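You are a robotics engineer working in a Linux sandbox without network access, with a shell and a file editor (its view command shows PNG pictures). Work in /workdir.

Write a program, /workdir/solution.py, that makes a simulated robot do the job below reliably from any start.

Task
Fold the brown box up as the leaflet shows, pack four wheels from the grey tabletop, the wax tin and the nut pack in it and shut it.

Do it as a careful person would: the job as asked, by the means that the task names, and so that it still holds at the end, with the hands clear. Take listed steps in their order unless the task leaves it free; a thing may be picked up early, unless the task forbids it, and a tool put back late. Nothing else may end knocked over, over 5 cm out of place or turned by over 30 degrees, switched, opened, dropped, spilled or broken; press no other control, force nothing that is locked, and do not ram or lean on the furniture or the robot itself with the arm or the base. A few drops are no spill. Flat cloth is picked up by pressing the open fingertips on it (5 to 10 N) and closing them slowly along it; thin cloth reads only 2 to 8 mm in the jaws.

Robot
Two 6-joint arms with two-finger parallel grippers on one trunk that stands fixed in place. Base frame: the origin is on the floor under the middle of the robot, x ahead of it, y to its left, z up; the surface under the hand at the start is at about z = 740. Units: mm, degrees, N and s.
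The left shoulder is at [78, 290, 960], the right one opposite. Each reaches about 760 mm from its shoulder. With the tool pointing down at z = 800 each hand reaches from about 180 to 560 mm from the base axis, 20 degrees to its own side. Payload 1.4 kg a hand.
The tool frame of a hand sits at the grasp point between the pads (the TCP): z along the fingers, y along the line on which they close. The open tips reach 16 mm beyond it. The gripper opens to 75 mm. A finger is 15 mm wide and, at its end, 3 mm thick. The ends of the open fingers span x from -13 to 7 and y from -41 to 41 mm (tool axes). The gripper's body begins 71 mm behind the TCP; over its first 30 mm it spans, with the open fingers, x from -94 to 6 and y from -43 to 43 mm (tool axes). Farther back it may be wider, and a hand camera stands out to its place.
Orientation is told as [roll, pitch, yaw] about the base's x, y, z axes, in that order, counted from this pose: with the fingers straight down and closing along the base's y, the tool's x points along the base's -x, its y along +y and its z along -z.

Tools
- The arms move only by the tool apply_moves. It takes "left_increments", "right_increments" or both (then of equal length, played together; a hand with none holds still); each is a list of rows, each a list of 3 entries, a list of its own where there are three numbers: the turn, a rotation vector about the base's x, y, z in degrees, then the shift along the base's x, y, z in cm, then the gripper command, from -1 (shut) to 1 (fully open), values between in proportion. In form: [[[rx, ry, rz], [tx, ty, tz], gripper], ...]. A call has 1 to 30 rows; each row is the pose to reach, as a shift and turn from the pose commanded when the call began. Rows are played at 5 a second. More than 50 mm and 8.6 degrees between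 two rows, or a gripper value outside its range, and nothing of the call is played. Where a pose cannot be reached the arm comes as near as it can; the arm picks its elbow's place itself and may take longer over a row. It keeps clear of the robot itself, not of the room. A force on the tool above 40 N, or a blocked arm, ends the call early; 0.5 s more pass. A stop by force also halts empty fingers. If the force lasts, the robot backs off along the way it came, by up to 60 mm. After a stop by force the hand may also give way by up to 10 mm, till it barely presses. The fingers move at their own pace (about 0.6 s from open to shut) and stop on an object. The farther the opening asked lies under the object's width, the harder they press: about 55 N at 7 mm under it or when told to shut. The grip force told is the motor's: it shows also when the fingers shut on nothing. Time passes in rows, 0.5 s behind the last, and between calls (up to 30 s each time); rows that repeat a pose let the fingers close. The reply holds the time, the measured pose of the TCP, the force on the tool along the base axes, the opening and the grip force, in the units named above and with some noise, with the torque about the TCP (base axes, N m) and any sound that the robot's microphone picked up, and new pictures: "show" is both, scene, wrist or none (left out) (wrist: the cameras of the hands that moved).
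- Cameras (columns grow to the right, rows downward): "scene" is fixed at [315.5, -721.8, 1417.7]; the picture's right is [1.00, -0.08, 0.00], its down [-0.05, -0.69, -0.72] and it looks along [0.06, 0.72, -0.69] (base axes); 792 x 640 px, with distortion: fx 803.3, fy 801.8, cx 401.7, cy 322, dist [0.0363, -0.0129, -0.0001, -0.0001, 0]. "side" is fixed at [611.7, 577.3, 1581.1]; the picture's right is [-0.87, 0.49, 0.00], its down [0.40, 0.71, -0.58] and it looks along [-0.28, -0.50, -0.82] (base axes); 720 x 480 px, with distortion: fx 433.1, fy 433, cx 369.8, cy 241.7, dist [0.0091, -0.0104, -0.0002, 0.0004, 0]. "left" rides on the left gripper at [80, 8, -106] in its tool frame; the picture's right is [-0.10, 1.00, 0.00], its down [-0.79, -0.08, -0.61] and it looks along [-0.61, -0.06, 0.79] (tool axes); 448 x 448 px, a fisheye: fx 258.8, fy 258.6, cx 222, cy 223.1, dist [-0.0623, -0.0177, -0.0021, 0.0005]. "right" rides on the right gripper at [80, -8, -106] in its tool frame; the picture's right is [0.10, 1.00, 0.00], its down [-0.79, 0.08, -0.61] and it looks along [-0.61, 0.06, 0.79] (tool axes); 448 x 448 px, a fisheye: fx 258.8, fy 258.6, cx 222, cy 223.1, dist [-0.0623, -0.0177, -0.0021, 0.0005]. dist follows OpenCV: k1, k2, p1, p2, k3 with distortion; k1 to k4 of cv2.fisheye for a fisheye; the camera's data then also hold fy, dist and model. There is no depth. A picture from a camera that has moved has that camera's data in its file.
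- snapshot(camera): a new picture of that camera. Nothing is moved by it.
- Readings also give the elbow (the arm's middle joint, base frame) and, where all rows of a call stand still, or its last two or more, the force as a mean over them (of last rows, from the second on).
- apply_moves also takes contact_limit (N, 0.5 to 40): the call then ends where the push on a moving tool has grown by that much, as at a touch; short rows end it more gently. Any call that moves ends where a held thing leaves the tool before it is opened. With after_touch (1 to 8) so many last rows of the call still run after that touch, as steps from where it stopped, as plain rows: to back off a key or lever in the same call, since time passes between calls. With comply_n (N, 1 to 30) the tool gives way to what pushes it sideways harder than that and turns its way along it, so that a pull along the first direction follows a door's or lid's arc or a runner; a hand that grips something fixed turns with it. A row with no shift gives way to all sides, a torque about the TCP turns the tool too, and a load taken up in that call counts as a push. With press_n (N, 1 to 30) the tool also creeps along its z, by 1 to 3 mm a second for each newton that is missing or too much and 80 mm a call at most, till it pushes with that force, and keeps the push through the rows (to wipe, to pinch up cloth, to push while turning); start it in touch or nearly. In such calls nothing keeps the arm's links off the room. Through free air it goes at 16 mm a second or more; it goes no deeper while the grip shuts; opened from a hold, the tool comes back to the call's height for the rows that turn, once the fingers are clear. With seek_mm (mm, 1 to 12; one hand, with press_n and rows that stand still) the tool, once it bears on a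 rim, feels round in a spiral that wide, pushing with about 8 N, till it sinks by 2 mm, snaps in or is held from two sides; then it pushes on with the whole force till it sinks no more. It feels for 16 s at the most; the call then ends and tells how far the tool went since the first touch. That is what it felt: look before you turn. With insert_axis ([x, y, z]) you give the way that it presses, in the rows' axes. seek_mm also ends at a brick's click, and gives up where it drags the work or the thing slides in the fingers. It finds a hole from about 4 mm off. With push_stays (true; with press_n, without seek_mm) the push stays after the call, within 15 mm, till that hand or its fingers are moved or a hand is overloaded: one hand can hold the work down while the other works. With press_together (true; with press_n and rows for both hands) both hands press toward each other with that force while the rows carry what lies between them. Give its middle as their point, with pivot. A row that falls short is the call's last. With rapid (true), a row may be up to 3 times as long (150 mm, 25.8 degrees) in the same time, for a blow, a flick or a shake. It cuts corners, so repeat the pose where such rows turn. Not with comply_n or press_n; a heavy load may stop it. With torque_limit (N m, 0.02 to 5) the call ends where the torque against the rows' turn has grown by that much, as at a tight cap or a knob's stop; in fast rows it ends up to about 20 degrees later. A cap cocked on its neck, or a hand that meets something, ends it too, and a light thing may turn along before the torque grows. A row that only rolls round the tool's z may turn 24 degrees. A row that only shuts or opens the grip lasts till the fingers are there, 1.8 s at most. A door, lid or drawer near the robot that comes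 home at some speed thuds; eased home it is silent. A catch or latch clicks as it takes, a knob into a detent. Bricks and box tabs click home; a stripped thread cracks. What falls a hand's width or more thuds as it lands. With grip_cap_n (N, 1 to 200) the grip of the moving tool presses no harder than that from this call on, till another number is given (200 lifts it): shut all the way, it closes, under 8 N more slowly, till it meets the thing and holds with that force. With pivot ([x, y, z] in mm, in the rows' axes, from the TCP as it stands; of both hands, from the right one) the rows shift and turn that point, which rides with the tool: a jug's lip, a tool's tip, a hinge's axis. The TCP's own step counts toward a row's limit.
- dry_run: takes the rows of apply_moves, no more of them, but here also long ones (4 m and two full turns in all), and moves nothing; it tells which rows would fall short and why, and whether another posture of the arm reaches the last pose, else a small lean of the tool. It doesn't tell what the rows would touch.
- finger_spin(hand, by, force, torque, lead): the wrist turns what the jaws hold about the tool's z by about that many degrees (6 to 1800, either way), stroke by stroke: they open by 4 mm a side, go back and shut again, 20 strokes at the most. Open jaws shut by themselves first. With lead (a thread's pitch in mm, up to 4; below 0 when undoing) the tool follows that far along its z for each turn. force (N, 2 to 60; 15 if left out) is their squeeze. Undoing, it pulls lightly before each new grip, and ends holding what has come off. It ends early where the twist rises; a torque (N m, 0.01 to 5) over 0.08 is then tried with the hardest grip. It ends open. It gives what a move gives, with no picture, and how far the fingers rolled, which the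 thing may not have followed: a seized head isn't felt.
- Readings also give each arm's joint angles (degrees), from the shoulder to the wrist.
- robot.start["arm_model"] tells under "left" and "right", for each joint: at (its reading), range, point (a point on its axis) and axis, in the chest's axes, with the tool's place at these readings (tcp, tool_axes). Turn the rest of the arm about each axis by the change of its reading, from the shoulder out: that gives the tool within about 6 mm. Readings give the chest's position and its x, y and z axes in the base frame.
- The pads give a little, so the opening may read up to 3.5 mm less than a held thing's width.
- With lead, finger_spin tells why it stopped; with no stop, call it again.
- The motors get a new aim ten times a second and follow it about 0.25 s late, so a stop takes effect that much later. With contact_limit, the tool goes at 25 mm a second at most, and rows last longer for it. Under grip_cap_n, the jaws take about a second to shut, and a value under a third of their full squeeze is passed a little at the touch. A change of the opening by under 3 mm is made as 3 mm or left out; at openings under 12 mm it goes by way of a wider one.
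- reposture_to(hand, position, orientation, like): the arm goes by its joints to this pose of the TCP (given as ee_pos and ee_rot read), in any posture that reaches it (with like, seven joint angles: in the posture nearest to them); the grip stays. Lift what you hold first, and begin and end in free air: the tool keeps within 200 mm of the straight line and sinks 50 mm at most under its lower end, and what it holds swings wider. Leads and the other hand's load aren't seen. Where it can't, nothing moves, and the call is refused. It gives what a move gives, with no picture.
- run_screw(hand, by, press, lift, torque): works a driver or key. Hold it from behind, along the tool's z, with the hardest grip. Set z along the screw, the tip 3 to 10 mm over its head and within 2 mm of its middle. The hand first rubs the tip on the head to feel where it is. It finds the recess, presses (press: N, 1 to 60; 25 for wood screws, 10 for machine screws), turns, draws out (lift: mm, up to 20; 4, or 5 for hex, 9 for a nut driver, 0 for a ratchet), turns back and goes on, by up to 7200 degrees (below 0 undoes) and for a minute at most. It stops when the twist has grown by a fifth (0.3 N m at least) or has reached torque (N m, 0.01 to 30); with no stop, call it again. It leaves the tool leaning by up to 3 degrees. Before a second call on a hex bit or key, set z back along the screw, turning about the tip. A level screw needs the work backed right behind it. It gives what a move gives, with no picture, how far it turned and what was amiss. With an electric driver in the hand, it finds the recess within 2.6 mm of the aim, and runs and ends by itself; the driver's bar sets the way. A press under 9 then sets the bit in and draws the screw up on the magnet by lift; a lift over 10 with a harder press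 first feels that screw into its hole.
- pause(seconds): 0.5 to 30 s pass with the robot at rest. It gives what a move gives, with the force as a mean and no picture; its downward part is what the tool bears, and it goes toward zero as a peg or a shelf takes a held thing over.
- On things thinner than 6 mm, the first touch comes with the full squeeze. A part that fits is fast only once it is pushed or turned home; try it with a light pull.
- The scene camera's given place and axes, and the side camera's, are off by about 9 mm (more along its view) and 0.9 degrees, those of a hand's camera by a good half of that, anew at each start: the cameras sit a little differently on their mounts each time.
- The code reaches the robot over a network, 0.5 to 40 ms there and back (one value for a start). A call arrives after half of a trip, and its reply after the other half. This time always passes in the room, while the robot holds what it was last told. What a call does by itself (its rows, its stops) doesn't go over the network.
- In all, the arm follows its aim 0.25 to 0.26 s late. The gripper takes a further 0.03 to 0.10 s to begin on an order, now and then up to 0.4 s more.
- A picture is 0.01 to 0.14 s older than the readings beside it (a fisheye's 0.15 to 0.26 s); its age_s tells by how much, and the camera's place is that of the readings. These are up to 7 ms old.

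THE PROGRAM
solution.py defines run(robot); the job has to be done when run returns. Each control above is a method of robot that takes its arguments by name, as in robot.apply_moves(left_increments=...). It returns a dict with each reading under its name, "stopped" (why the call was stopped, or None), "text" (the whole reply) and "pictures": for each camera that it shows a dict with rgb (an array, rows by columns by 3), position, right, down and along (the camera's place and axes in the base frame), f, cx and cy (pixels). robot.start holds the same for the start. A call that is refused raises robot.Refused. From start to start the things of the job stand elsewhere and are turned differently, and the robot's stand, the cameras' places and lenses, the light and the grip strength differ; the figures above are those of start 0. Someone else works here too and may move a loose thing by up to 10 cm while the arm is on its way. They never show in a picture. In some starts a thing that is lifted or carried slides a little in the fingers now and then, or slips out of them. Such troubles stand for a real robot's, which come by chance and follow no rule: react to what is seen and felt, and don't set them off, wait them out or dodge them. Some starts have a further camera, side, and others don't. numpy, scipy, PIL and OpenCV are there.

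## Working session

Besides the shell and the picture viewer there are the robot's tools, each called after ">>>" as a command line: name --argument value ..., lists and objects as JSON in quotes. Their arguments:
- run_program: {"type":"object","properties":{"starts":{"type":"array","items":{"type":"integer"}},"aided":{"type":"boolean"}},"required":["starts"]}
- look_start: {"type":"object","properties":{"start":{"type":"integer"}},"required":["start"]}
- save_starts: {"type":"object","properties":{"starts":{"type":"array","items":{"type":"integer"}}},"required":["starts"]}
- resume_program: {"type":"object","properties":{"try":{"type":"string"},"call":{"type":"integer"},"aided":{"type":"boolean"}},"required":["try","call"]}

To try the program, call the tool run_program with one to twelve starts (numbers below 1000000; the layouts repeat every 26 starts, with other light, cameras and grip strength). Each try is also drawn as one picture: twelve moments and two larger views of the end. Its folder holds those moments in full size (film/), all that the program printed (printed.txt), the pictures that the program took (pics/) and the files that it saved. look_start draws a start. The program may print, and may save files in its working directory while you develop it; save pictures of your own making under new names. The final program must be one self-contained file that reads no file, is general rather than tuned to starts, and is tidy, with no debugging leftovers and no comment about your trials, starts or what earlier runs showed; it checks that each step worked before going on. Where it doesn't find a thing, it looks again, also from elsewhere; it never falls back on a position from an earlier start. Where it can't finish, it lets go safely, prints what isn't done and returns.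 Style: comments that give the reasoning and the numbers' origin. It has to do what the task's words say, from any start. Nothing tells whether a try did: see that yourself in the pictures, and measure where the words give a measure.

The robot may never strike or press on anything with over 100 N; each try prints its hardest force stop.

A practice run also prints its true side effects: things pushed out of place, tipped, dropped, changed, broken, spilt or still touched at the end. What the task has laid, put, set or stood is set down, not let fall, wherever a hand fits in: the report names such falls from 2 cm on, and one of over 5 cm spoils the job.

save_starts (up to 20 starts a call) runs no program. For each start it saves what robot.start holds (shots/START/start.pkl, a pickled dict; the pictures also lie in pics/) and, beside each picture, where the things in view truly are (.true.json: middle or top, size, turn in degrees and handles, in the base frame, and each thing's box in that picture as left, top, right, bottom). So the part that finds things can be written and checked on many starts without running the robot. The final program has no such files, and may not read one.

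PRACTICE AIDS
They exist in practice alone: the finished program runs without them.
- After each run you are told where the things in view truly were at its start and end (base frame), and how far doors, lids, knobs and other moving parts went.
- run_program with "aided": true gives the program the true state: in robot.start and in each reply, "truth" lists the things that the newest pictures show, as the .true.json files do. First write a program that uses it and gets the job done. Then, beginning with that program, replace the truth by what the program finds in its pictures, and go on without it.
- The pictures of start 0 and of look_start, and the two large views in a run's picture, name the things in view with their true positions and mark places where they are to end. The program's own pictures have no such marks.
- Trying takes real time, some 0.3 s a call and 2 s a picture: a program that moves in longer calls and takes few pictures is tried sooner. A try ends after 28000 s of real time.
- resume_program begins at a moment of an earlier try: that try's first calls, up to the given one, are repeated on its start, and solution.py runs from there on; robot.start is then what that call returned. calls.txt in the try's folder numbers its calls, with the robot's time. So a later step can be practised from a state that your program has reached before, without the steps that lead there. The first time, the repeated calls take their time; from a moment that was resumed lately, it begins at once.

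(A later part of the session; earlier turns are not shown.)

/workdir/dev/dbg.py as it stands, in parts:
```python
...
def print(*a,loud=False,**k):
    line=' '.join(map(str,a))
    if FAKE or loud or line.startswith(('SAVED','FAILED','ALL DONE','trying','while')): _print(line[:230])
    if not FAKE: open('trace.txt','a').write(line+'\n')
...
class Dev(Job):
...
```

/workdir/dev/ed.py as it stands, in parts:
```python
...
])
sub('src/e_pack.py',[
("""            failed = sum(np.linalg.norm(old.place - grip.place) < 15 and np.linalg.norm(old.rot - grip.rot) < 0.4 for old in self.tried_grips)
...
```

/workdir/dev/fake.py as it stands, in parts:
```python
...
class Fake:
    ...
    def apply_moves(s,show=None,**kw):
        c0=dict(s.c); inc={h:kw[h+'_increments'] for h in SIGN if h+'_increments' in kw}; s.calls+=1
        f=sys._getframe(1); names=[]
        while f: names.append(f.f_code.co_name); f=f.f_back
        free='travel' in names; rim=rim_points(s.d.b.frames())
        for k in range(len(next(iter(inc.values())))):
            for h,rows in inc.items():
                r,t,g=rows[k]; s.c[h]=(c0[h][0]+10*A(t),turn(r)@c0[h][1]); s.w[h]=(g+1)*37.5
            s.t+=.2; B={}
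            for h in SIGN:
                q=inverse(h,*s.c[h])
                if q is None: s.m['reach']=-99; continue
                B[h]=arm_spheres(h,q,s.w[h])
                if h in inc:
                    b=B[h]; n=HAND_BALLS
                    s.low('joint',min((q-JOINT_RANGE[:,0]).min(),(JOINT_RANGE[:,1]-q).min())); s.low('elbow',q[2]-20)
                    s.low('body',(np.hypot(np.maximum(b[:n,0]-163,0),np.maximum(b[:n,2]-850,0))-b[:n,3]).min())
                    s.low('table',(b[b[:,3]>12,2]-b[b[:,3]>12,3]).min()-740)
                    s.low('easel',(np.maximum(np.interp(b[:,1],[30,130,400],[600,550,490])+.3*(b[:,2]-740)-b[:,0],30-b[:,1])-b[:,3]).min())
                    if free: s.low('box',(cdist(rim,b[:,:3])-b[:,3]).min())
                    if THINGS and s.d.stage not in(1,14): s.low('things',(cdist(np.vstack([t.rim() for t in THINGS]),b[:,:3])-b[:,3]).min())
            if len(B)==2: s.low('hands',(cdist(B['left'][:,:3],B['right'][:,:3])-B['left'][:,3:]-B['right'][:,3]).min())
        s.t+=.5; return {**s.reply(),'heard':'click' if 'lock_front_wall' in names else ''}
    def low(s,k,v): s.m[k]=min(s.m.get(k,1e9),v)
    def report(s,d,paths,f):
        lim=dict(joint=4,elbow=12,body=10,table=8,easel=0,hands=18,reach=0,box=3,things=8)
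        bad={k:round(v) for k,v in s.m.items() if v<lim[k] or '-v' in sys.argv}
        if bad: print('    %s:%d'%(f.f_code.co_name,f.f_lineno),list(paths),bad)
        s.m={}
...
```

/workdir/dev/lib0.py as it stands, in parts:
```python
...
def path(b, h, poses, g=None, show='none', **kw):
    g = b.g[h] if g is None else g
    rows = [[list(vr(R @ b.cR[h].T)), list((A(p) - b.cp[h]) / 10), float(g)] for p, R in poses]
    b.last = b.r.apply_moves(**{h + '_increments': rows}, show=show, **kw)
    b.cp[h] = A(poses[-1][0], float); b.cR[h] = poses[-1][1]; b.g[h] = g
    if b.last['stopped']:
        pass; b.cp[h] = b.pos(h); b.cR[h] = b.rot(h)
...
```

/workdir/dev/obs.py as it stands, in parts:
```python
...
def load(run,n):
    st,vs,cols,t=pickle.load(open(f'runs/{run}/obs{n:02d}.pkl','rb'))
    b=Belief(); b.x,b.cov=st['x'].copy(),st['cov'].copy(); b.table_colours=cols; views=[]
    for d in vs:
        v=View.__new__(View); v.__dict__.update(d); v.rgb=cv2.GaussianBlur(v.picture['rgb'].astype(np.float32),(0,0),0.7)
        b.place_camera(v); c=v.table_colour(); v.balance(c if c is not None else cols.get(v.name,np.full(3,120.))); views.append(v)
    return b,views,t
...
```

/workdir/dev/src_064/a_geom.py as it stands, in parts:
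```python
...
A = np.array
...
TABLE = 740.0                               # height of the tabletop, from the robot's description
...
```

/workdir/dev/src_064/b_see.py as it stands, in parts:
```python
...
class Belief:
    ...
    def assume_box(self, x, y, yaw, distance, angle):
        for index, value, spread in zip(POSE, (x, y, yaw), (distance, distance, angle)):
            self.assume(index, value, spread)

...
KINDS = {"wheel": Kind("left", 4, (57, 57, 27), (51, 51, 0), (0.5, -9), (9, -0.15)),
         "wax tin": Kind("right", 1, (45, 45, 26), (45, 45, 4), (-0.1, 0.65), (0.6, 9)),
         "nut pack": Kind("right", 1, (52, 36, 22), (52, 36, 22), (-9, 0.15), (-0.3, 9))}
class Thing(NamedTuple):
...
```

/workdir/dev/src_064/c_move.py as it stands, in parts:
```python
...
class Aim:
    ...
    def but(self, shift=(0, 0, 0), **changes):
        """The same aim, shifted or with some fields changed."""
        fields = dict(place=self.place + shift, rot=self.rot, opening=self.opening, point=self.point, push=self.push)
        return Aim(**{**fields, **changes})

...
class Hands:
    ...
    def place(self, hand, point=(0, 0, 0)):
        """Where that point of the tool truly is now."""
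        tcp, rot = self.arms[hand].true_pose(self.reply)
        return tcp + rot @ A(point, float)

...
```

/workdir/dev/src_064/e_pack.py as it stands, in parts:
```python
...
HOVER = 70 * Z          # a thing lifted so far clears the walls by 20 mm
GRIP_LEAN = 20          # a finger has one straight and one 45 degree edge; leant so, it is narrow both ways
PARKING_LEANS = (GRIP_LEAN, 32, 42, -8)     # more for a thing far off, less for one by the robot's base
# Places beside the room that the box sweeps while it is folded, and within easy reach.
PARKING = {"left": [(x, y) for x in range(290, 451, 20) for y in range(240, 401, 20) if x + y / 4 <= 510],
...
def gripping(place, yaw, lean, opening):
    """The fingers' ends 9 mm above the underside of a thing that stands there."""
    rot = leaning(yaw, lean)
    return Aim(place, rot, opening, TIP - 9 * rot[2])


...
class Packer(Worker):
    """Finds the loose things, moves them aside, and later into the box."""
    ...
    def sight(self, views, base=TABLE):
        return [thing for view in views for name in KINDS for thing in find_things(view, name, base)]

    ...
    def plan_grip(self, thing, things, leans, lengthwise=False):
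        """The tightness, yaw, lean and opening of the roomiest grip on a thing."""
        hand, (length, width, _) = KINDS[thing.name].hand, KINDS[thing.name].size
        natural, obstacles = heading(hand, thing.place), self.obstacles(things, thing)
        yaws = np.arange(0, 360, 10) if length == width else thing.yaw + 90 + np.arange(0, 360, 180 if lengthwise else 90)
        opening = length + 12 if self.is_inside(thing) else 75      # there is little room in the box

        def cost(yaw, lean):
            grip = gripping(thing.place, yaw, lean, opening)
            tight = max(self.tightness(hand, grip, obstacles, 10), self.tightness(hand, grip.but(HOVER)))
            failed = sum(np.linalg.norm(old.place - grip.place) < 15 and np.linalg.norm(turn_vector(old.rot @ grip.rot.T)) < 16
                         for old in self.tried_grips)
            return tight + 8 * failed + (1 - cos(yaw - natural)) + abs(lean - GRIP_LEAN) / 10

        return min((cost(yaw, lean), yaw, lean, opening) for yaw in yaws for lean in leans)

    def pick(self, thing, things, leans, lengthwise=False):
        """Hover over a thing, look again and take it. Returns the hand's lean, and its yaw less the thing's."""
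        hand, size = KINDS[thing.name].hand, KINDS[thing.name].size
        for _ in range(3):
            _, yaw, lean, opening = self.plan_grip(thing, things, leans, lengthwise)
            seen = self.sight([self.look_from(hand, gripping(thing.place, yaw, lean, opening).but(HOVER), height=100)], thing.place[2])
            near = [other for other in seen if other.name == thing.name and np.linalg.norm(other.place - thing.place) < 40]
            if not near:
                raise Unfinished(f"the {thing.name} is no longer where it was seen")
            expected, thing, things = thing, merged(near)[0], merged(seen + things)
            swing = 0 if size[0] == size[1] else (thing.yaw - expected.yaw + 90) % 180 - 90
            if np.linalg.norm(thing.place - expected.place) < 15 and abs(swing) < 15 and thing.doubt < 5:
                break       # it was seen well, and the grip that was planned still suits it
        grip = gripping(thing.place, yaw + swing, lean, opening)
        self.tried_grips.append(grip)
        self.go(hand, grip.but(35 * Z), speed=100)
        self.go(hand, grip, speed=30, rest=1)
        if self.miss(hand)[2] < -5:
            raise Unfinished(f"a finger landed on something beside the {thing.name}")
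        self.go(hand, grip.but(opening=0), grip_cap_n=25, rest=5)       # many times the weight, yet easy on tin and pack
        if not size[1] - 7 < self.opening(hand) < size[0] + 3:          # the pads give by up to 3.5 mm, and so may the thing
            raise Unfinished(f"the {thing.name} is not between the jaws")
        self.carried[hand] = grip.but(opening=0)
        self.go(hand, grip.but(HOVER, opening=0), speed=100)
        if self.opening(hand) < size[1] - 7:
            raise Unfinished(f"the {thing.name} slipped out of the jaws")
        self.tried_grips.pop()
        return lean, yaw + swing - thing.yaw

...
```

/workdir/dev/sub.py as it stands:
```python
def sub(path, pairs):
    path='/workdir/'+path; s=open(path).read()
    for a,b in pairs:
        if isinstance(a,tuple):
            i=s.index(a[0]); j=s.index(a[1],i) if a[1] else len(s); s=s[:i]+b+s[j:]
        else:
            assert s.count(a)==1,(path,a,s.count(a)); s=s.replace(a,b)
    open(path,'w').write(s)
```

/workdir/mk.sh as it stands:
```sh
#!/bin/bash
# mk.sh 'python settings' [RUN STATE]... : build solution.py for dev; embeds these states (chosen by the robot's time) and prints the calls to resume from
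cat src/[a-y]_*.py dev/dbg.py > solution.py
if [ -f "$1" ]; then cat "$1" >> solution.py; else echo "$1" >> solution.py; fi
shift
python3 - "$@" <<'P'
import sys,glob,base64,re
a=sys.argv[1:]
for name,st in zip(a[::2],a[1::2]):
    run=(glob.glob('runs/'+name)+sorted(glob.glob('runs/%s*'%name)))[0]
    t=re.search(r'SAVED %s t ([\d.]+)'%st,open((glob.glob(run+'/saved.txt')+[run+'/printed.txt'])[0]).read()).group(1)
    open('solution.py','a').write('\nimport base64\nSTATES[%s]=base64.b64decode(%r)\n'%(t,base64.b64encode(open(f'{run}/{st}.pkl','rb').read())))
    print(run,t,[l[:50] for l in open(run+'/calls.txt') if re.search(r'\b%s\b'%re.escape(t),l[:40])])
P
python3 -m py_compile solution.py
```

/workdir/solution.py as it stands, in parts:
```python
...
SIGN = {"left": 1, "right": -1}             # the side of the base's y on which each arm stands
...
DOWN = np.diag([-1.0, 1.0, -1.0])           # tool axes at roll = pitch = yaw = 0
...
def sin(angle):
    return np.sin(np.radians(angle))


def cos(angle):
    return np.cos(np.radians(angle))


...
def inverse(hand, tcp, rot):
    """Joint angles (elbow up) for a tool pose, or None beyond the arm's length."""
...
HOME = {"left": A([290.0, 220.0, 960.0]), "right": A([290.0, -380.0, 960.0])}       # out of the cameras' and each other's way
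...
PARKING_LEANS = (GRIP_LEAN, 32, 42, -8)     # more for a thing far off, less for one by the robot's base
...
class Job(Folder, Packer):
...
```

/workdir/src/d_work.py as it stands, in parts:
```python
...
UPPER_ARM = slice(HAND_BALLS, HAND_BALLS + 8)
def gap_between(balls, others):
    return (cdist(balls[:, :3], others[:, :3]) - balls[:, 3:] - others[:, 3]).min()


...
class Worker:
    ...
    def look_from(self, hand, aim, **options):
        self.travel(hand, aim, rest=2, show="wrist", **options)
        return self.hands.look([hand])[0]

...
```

```bash
cd /workdir; python3 - <<'P'
import glob,json
import numpy as np
P={}
for s in range(26):
    T={}
    for f in glob.glob(f'shots/{s}/pics/*.true.json'):
        for t in json.load(open(f))['things']:
            if 'centre' in t and 'moves' not in t: T[(t['name'],tuple(t['centre']))]=t
    for (n,c),t in T.items(): P.setdefault(n,[]).append(c[:2])
for n,v in P.items():
    v=np.array(v); print(n,len(v),v.min(0),v.max(0))
P
```

```text
brown box 26 [ 301. -173.] [453.  39.]
wheel 104 [209.  22.] [587. 416.]
wax tin 26 [ 230. -391.] [ 620. -253.]
nut pack 26 [ 277. -422.] [ 640. -179.]
leaflet 1 [707. 354.] [707. 354.]
```

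```bash
cd /workdir; python3 - <<'P'
import sys; sys.path.insert(0,'dev')
from sub import sub
sub('src/e_pack.py',[
('''PARKING_LEANS = (GRIP_LEAN, 32, 42, -8)     # more for a thing far off, less for one by the robot's base
''','''PARKING_LEANS = (GRIP_LEAN, 32, 42, -8, -20, -32)       # more for a thing far off, less for one by the robot's base
'''),
('''        for _ in range(3):
            _, yaw, lean, opening = self.plan_grip(thing, things, leans, lengthwise)
            seen = self.sight([self.look_from(hand, gripping(thing.place, yaw, lean, opening).but(HOVER), height=100)], thing.place[2])
            near =''','''        for _ in range(3):
            _, yaw, lean, opening = self.plan_grip(thing, things, leans, lengthwise)
            self.tried_grips.append(gripping(thing.place, yaw, lean, opening))      # even getting above it may fail
            seen = self.sight([self.look_from(hand, self.tried_grips[-1].but(HOVER), height=100)], thing.place[2])
            self.tried_grips.pop()
            near ='''),
])
sub('dev/fake.py',[
("""                    s.low('table',""","""                    s.low('self',gap_between(b[:n],b[UPPER_ARM]))
                    s.low('table',"""),
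("lim=dict(joint=4,","lim=dict(self=8,joint=4,"),
("""    BOX=[[""","""    for nm,p in eval(os.environ.get('MOVE','[]')):
        i=[k for k,t in enumerate(THINGS) if t.name==nm][0]; THINGS[i]=Thing(nm,A([*p[:2],TABLE]),p[2] if len(p)>2 else 0,1)
    BOX=[["""),
("(np.hypot(np.maximum(b[:n,0]-163,0),np.maximum(b[:n,2]-850,0))-b[:n,3])","(np.maximum(b[:n,0]-163,b[:n,2]-850)-b[:n,3])"),
])
P
./mk.sh 'Dev.trace=0'; time MOVE="[('wax tin',(195,-335))]" python3 dev/fake.py "[14]"
```

```text
start 14 [385.0, -47.0, 3.0]
 == 0 find the flat box t=0 calls=0
 == 1 make room for folding t=30 calls=11
   wheel 429,190 0,340,20 -> 450,240 -9
   wheel 254,176 0,290,20 -> 290,380 49
   nut pack 306,-368 1,67,20 -> 335,-410 -22
   wax tin 195,-335 5,350,-32 -> 375,-490 -91
    set_down:1274 ['right'] {'table': 7}
    set_down:1276 ['right'] {'table': 2}
 == 2 fold the right side up t=129 calls=60
    press:1430 ['left'] {'table': 3}
    lift_back_ear:1597 ['right'] {'box': 3}
 == 3 fold the left side up t=245 calls=110
 == 4 fold the right front ear in t=303 calls=134
 == 5 fold the left front ear in t=342 calls=149
 == 6 fold and lock the front wall t=381 calls=164
    raise_front_wall:1742 ['left'] {'body': 2}
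    raise_front_wall:1743 ['left'] {'body': 9}
 == 7 fold the right back ear in t=493 calls=220
 == 8 fold the left back ear in t=563 calls=247
 == 9 raise the back wall and the lid t=602 calls=262
    relax:1462 ['left'] {'body': 7}
    carry_box:1496 ['left'] {'body': 10}
    tip_box:1515 ['left'] {'body': 3}
    raise_lid:1834 ['right'] {'joint': 3}
    raise_lid:1837 ['left', 'right'] {'body': 5}
    bear_down:1543 ['left'] {'body': -8}
    leave_front:1527 ['left'] {'body': -3}
 == 10 fold the right wing t=692 calls=298
    relax:1462 ['left'] {'body': 9}
    bear_down:1543 ['left'] {'table': 0}
    leave_front:1527 ['left'] {'joint': 4}
 == 11 fold the left wing t=764 calls=323
    fold_wing:1864 ['right'] {'joint': 3}
 == 12 fold the lid's flap t=834 calls=347
    bear_down:1543 ['left'] {'body': 7}
 == 13 turn the box for packing t=895 calls=370
 == 14 pack the wheels, the wax tin and the nut pack t=923 calls=382
  inside []
   wheel 450,240 0,350,20 -> 362,-89 -40
  inside [('whe', '38,-58', 1)]
   wheel 419,325 0,0,20 -> 311,-46 -40
  inside [('whe', '38,-58', 1), ('whe', '-28,-58', 1)]
   wheel 323,283 0,340,20 -> 436,0 -40
  inside [('whe', '38,-58', 1), ('whe', '-28,-58', 1), ('whe', '38,58', 1)]
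   wheel 290,380 0,50,20 -> 386,42 -40
  inside [('whe', '38,-58', 1), ('whe', '-28,-58', 1), ('whe', '38,58', 1), ('whe', '-28,58', 1)]
   wax tin 375,-490 0,330,20 -> 351,-4 50
  inside [('whe', '38,-58', 1), ('whe', '-28,-58', 1), ('whe', '38,58', 1), ('whe', '-28,58', 1), ('wax', '-25,-0', 1)]
   nut pack 335,-410 0,-22,20 -> 399,-44 50
  inside [('whe', '38,-58', 1), ('whe', '-28,-58', 1), ('whe', '38,58', 1), ('whe', '-28,58', 1), ('wax', '-25,-0', 1), ('nut', '38,-0', 1)]
 == 15 turn the box for shutting t=1153 calls=482
    carry_box:1496 ['left'] {'things': -3}
    move_box:1549 ['left'] {'things': 6}
    move_box:1549 ['left'] {'things': 6}
    move_box:1549 ['left'] {'joint': 4}
 == 16 shut the lid t=1182 calls=494
    shut_lid:1906 ['left'] {'table': 5}
    shut_lid:1909 ['right'] {'joint': 3, 'box': 2}
    shut_lid:1917 ['left'] {'table': -2}
    shut_lid:1906 ['left'] {'joint': 3}
    shut_lid:1906 ['left'] {'table': 7}
    shut_lid:1917 ['left'] {'table': 0}
    shut_lid:1919 ['left'] {'joint': 3}
    shut_lid:1906 ['left'] {'joint': 3}
    shut_lid:1906 ['left'] {'table': 3}
    shut_lid:1917 ['left'] {'table': -5}
    shut_lid:1918 ['left'] {'easel': 0}
    shut_lid:1919 ['left'] {'easel': -3}
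    shut_lid:1919 ['left'] {'joint': 3}
    shut_lid:1906 ['left'] {'joint': 3}
    shut_lid:1914 ['left'] {'things': 6}
    shut_lid:1917 ['left'] {'table': 1}
    shut_lid:1919 ['left'] {'joint': 3}
FAILED shut the lid it did not work in 4 tries
 t=1383 calls=585
real	0m24.410s
user	0m24.432s
sys	0m0.044s
```

```bash
cd /workdir; python3 - <<'P'
import sys; sys.path.insert(0,'dev')
from sub import sub
sub('src/e_pack.py',[
('-8, -20, -32)','-8, -20, -30)'),
('''            self.tried_grips.append(gripping(thing.place, yaw, lean, opening))      # even getting above it may fail
            seen = self.sight([self.look_from(hand, self.tried_grips[-1].but(HOVER), height=100)], thing.place[2])
            self.tried_grips.pop()
''','''            grip = gripping(thing.place, yaw, lean, opening)
            self.tried_grips.append(grip)       # even getting above it may fail
            seen = self.sight([self.look_from(hand, grip.but(HOVER), height=100)], thing.place[2])
'''),
('''        grip = gripping(thing.place, yaw + swing, lean, opening)
        self.tried_grips.append(grip)
''','''        grip = self.tried_grips[-1] = gripping(thing.place, yaw + swing, lean, opening)
'''),
])
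P
./mk.sh 'Dev.trace=0'; nproc
for mv in "[('wax tin',(190,-280))]" "[('wax tin',(185,-400)),('wheel',(190,300))]" "[('nut pack',(200,-300,20)),('wheel',(185,200))]" "[('nut pack',(200,-330,70)),('wheel',(200,450))]" "[('nut pack',(210,-280,45)),('wheel',(185,100))]" "[('nut pack',(700,-330,45)),('wheel',(640,50))]" "[('wax tin',(690,-400)),('wheel',(480,500))]" "[('wax tin',(400,-500)),('nut pack',(300,-520,10)),('wheel',(300,510))]"; do (MOVE="$mv" python3 dev/fake.py "[14]" 1 | grep -v "^start" | sed "1i $mv" > /tmp/f_$(echo $mv | md5sum | cut -c1-6).txt) & done; wait; cat /tmp/f_*.txt; rm /tmp/f_*.txt
```

```text
2
[('nut pack',(200,-300,20)),('wheel',(185,200))]
   wheel 254,176 3,310,-8 -> 450,240 -69
   wheel 185,200 12,0,-30 -> 290,380 34
    set_down:1275 ['left'] {'table': 7}
   wax tin 265,-263 0,70,20 -> 335,-410 -22
   nut pack 200,-300 8,380,-30 -> 435,-410 74
    set_down:1275 ['right'] {'table': 7}
 t=124 calls=59
[('nut pack',(200,-330,70)),('wheel',(200,450))]
   wheel 254,176 0,290,20 -> 450,240 -9
   wheel 200,450 4,10,-8 -> 290,400 23
   wax tin 265,-263 0,70,20 -> 335,-410 -22
   nut pack 200,-330 8,340,-30 -> 435,-410 -76
    set_down:1275 ['right'] {'table': 5}
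 t=123 calls=59
[('wax tin',(690,-400)),('wheel',(480,500))]
   wheel 254,176 0,290,20 -> 450,240 -9
   nut pack 306,-368 1,67,20 -> 335,-410 -22
   wax tin 690,-400 2,350,42 -> 435,-410 -16
 t=106 calls=48
[('wax tin',(400,-500)),('nut pack',(300,-520,10)),('wheel',(300,510))]
   wheel 254,176 0,290,20 -> 450,240 -9
 t=58 calls=26
[('wax tin',(190,-280))]
   wheel 429,190 0,340,20 -> 450,240 -9
   wheel 254,176 0,290,20 -> 290,380 49
   nut pack 306,-368 1,67,20 -> 335,-410 -22
   wax tin 190,-280 5,0,-30 -> 435,-410 -76
    set_down:1275 ['right'] {'table': 5}
 t=130 calls=60
[('nut pack',(700,-330,45)),('wheel',(640,50))]
   wheel 254,176 0,290,20 -> 450,240 -9
    pick:1247 ['left'] {'easel': -52}
    pick:1256 ['left'] {'easel': -61}
    pick:1257 ['left'] {'easel': -66}
    pick:1260 ['left'] {'easel': -60}
    pick:1264 ['left'] {'easel': -37}
    park:1302 ['left'] {'easel': -65}
   wheel 640,50 21,0,42 -> 370,400 18
   wax tin 265,-263 0,70,20 -> 335,-410 -22
trying again, since the right hand does not reach [ 694. -324.  833.]
trying again, since the right hand does not reach [ 694. -324.  833.]
trying again, since the right hand does not reach [ 694. -324.  833.]
trying again, since the right hand does not reach [ 694. -324.  833.]
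trying again, since the right hand does not reach [ 694. -324.  833.]
trying again, since the right hand does not reach [ 694. -324.  833.]
trying again, since the right hand does not reach [ 694. -324.  833.]
trying again, since the right hand does not reach [ 694. -324.  833.]
trying again, since the right hand does not reach [ 694. -324.  833.]
trying again, since the right hand does not reach [ 694. -324.  833.]
trying again, since the right hand does not reach [ 694. -324.  833.]
FAILED make room for folding the table could not be cleared for folding
 t=174 calls=90
[('wax tin',(185,-400)),('wheel',(190,300))]
   wheel 254,176 0,290,20 -> 450,240 -9
   wheel 190,300 14,0,-30 -> 290,380 34
    set_down:1275 ['left'] {'table': 7}
   nut pack 306,-368 1,67,20 -> 335,-410 -22
   wax tin 185,-400 12,0,-30 -> 375,-490 -91
    set_down:1275 ['right'] {'table': 4}
 t=125 calls=59
[('nut pack',(210,-280,45)),('wheel',(185,100))]
   wheel 254,176 0,290,20 -> 450,240 -9
   wheel 185,100 12,0,-30 -> 290,380 34
    set_down:1275 ['left'] {'table': 7}
   wax tin 265,-263 3,30,-8 -> 335,-410 -22
    pick:1247 ['right'] {'body': 10}
   nut pack 210,-280 16,405,-30 -> 435,-410 74
    set_down:1275 ['right'] {'table': 7}
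 t=123 calls=59
```

```bash
cd /workdir; grep -n "KINDS = " -B12 -A8 src/b_see.py; cat > dev/far.py <<'P'
import sys,types,pickle,glob,json
sol=types.ModuleType('s'); exec(compile(open('solution.py').read(),'solution.py','exec'),sol.__dict__)
globals().update({k:v for k,v in sol.__dict__.items() if not k.startswith('__') and k!='print'})
class R: start=pickle.load(open('shots/0/start.pkl','rb'))
j=Job(R); j.belief.assume_box(420,0,0,1,1)
for h in SIGN: j.hands.arms[h].joints=inverse(h,HOME[h],DOWN)
for y in (-100,-200,-330,-450):
  for x in (620,660,690,720):
    row=[]
    for yaw in range(0,90,15):
        c,yw,lean,op=j.plan_grip(Thing('nut pack',A([x,y,TABLE]),yaw,1),[],PARKING_LEANS); row.append('%4.0f l%3d'%(c,lean))
    c,yw,lean,op=j.plan_grip(Thing('wax tin',A([x,y,TABLE]),yaw,1),[],PARKING_LEANS)
    print(x,y,' |'.join(row),' tin %4.0f'%c)
for s in range(26):
    T={}
    for f in glob.glob(f'shots/{s}/pics/*.true.json'):
        for t in json.load(open(f))['things']:
            if t['name'] in KINDS and t['centre'][0]>560: T[(t['name'],tuple(t['centre'][:2]))]=t['yaw']
    if T: print(s,T)
P
python3 dev/far.py
```

```text
439-# ---------------------------------------------------------------- the things to be packed
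440-
441-class Kind(NamedTuple):
442-    hand: str           # the arm on whose side these things lie
443-    count: int
444-    size: tuple         # length, width, height
445-    mark: tuple         # length, width and depth of its coloured part, which is at the top
446-    least: tuple        # that colour: at least these logarithms of red / green, green / blue,
447-    most: tuple         # and at most these
448-
449-
450-# Sizes and colours as measured in pictures: magenta hubs, a yellow lid, a green pack.
451:KINDS = {"wheel": Kind("left", 4, (57, 57, 27), (51, 51, 0), (0.5, -9), (9, -0.15)),
452-         "wax tin": Kind("right", 1, (45, 45, 26), (45, 45, 4), (-0.1, 0.65), (0.6, 9)),
453-         "nut pack": Kind("right", 1, (52, 36, 22), (52, 36, 22), (-9, 0.15), (-0.3, 9))}
454-
455-
456-class Thing(NamedTuple):
457-    name: str
458-    place: np.ndarray   # the middle of its underside
459-    yaw: float          # of its length
620 -100    5 l 32 |   5 l 32 |   2 l 32 |   2 l 42 |   2 l 42 |   2 l 42  tin    2
660 -100    8 l 42 |   8 l 42 |   2 l 42 |  17 l 42 | 111 l-30 |  16 l 42  tin    2
690 -100   38 l 42 |  21 l 42 |  25 l 42 | 144 l-30 | 999 l 20 | 136 l-30  tin   21
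720 -100  210 l-30 | 247 l-30 | 205 l-30 | 999 l 20 | 999 l 20 | 999 l 20  tin  205
620 -200    1 l 32 |   1 l 32 |   1 l 32 |   1 l 32 |   1 l 32 |   1 l 32  tin    1
660 -200    2 l 42 |   2 l 42 |   2 l 42 |   2 l 42 |   4 l 42 |   2 l 42  tin    2
690 -200    2 l 42 |   2 l 42 |   8 l 42 |  30 l 42 | 103 l-30 |  10 l 42  tin    2
720 -200  195 l-30 |  36 l 42 | 162 l-30 | 999 l 20 | 999 l 20 | 157 l-30  tin   33
620 -330    1 l 32 |   1 l 32 |   1 l 32 |   1 l 32 |   1 l 32 |   1 l 32  tin    1
660 -330    2 l 42 |   2 l 42 |   2 l 42 |   3 l 42 |   2 l 42 |   2 l 42  tin    2
690 -330    2 l 42 |   2 l 42 |  14 l 42 |  90 l-30 |   7 l 42 |   2 l 42  tin    2
720 -330   20 l 42 |  32 l 42 | 136 l-30 | 999 l 20 | 143 l-30 |  25 l 42  tin   20
620 -450    1 l 32 |   1 l 32 |   2 l 42 |   1 l 32 |   1 l 32 |   1 l 32  tin    1
660 -450    2 l 42 |   2 l 42 |  21 l 42 |   2 l 42 |   2 l 42 |   2 l 42  tin    2
690 -450   11 l 42 |  27 l 42 | 999 l 20 | 124 l-30 |  13 l 42 |   8 l 42  tin    8
720 -450  190 l-30 | 999 l 20 | 999 l 20 | 999 l 20 | 180 l-30 | 221 l-30  tin  169
1 {('nut pack', (600.0, -276.0)): -4.0}
5 {('nut pack', (629.0, -227.0)): -140.0}
6 {('nut pack', (586.0, -312.0)): -24.0}
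9 {('wheel', (587.0, 22.0)): -83.0}
13 {('wheel', (578.0, 245.0)): -51.0, ('wheel', (563.0, 141.0)): -56.0, ('nut pack', (640.0, -337.0)): 19.0}
15 {('nut pack', (593.0, -316.0)): -70.0}
20 {('wax tin', (620.0, -297.0)): -27.0}
23 {('wax tin', (595.0, -299.0)): -30.0}
24 {('wax tin', (570.0, -275.0)): -9.0}
25 {('nut pack', (583.0, -344.0)): -43.0}
```

```bash
cd /workdir; python3 - <<'P'
import sys; sys.path.insert(0,'dev')
from sub import sub
sub('src/e_pack.py',[
('''        """The tightness, yaw, lean and opening of the roomiest grip on a thing."""
''','''        """The tightness, yaw, lean and opening of the roomiest grip on a thing. Where the arm reaches no grip that is
        square to the pack, it may be moved aside with one 20 degrees askew: the closing jaws turn it."""
'''),
('''        yaws = np.arange(0, 360, 10) if length == width else thing.yaw + 90 + np.arange(0, 360, 180 if lengthwise else 90)
''','''        twists = (90, 270) if lengthwise else [side + skew for side in range(0, 360, 90) for skew in (0, -20, 20)]
        yaws = np.arange(0, 360, 10) if length == width else thing.yaw + A(twists)
'''),
('''            return tight + 8 * failed + (1 - cos(yaw - natural)) + abs(lean - GRIP_LEAN) / 10
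''','''            askew = (length - width) * abs(sin(2 * (yaw - thing.yaw)))
            return tight + 8 * failed + askew + (1 - cos(yaw - natural)) + abs(lean - GRIP_LEAN) / 10
'''),
])
P
./mk.sh 'Dev.trace=0'; python3 dev/far.py | head -16; python3 - <<'P'
import sys,types,pickle,time
sol=types.ModuleType('s'); exec(compile(open('/workdir/solution.py').read(),'solution.py','exec'),sol.__dict__)
globals().update({k:v for k,v in sol.__dict__.items() if not k.startswith('__') and k not in('print','time')})
class R: start=pickle.load(open('/workdir/shots/0/start.pkl','rb'))
j=Job(R); j.belief.assume_box(420,0,0,1,1)
for n in ('wheel','nut pack'):
    t=time.process_time(); j.plan_grip(Thing(n,A([400,300*SIGN[KINDS[n].hand],TABLE]),0,1),[],PARKING_LEANS); print(n,time.process_time()-t)
P
```

```text
620 -100    5 l 32 |   5 l 32 |   2 l 32 |   2 l 42 |   2 l 42 |   2 l 42  tin    2
660 -100    8 l 42 |   8 l 42 |   2 l 42 |  15 l 42 |  20 l 42 |  16 l 42  tin    2
690 -100   31 l 42 |  21 l 42 |  25 l 42 |  32 l 42 | 156 l-30 |  44 l 42  tin   21
720 -100  210 l-30 | 247 l-30 | 205 l-30 | 231 l-30 | 999 l 20 | 235 l-30  tin  205
620 -200    1 l 32 |   1 l 32 |   1 l 32 |   1 l 32 |   1 l 32 |   1 l 32  tin    1
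660 -200    2 l 42 |   2 l 42 |   2 l 42 |   2 l 42 |   4 l 42 |   2 l 42  tin    2
690 -200    2 l 42 |   2 l 42 |   8 l 42 |  15 l 42 |  17 l 42 |  10 l 42  tin    2
720 -200  160 l-30 |  36 l 42 |  43 l 42 | 184 l-30 | 159 l-30 |  44 l 42  tin   33
620 -330    1 l 32 |   1 l 32 |   1 l 32 |   1 l 32 |   1 l 32 |   1 l 32  tin    1
660 -330    2 l 42 |   2 l 42 |   2 l 42 |   3 l 42 |   2 l 42 |   2 l 42  tin    2
690 -330    2 l 42 |   2 l 42 |  13 l 42 |  14 l 42 |   7 l 42 |   2 l 42  tin    2
720 -330   20 l 42 |  31 l 42 |  35 l 42 | 153 l-30 |  32 l 42 |  25 l 42  tin   20
620 -450    1 l 32 |   1 l 32 |   2 l 42 |   1 l 32 |   1 l 32 |   1 l 32  tin    1
660 -450    2 l 42 |   2 l 42 |  13 l 42 |   2 l 42 |   2 l 42 |   2 l 42  tin    2
690 -450   11 l 42 |  19 l 42 |  29 l 42 |  20 l 42 |  13 l 42 |   8 l 42  tin    8
720 -450  190 l-30 | 214 l-30 | 180 l-30 | 202 l-30 | 180 l-30 | 181 l-30  tin  169
wheel 0.50484069
nut pack 0.15369582000000004
```

```bash
cd /workdir; cat > dev/t_skew.py <<'P'
STOP=2
_pg=Packer.plan_grip
def _forced(s,thing,things,leans,lengthwise=False):
    best=_pg(s,thing,things,leans,lengthwise)
    if lengthwise or abs(s.r.t['box'][0]-385)+abs(s.r.t['box'][1]+47)<8: return best
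    if thing.name=='nut pack':
        for d in (20,-20):
            alt=_pg(s,thing._replace(yaw=thing.yaw+d),things,leans)
            if alt[0]<9: return alt
    else:
        alt=_pg(s,thing,things,(-30,))
        if alt[0]<9: return alt
    return best
Dev.plan_grip=_forced
P
./mk.sh dev/t_skew.py
```

```text
(no output)
```

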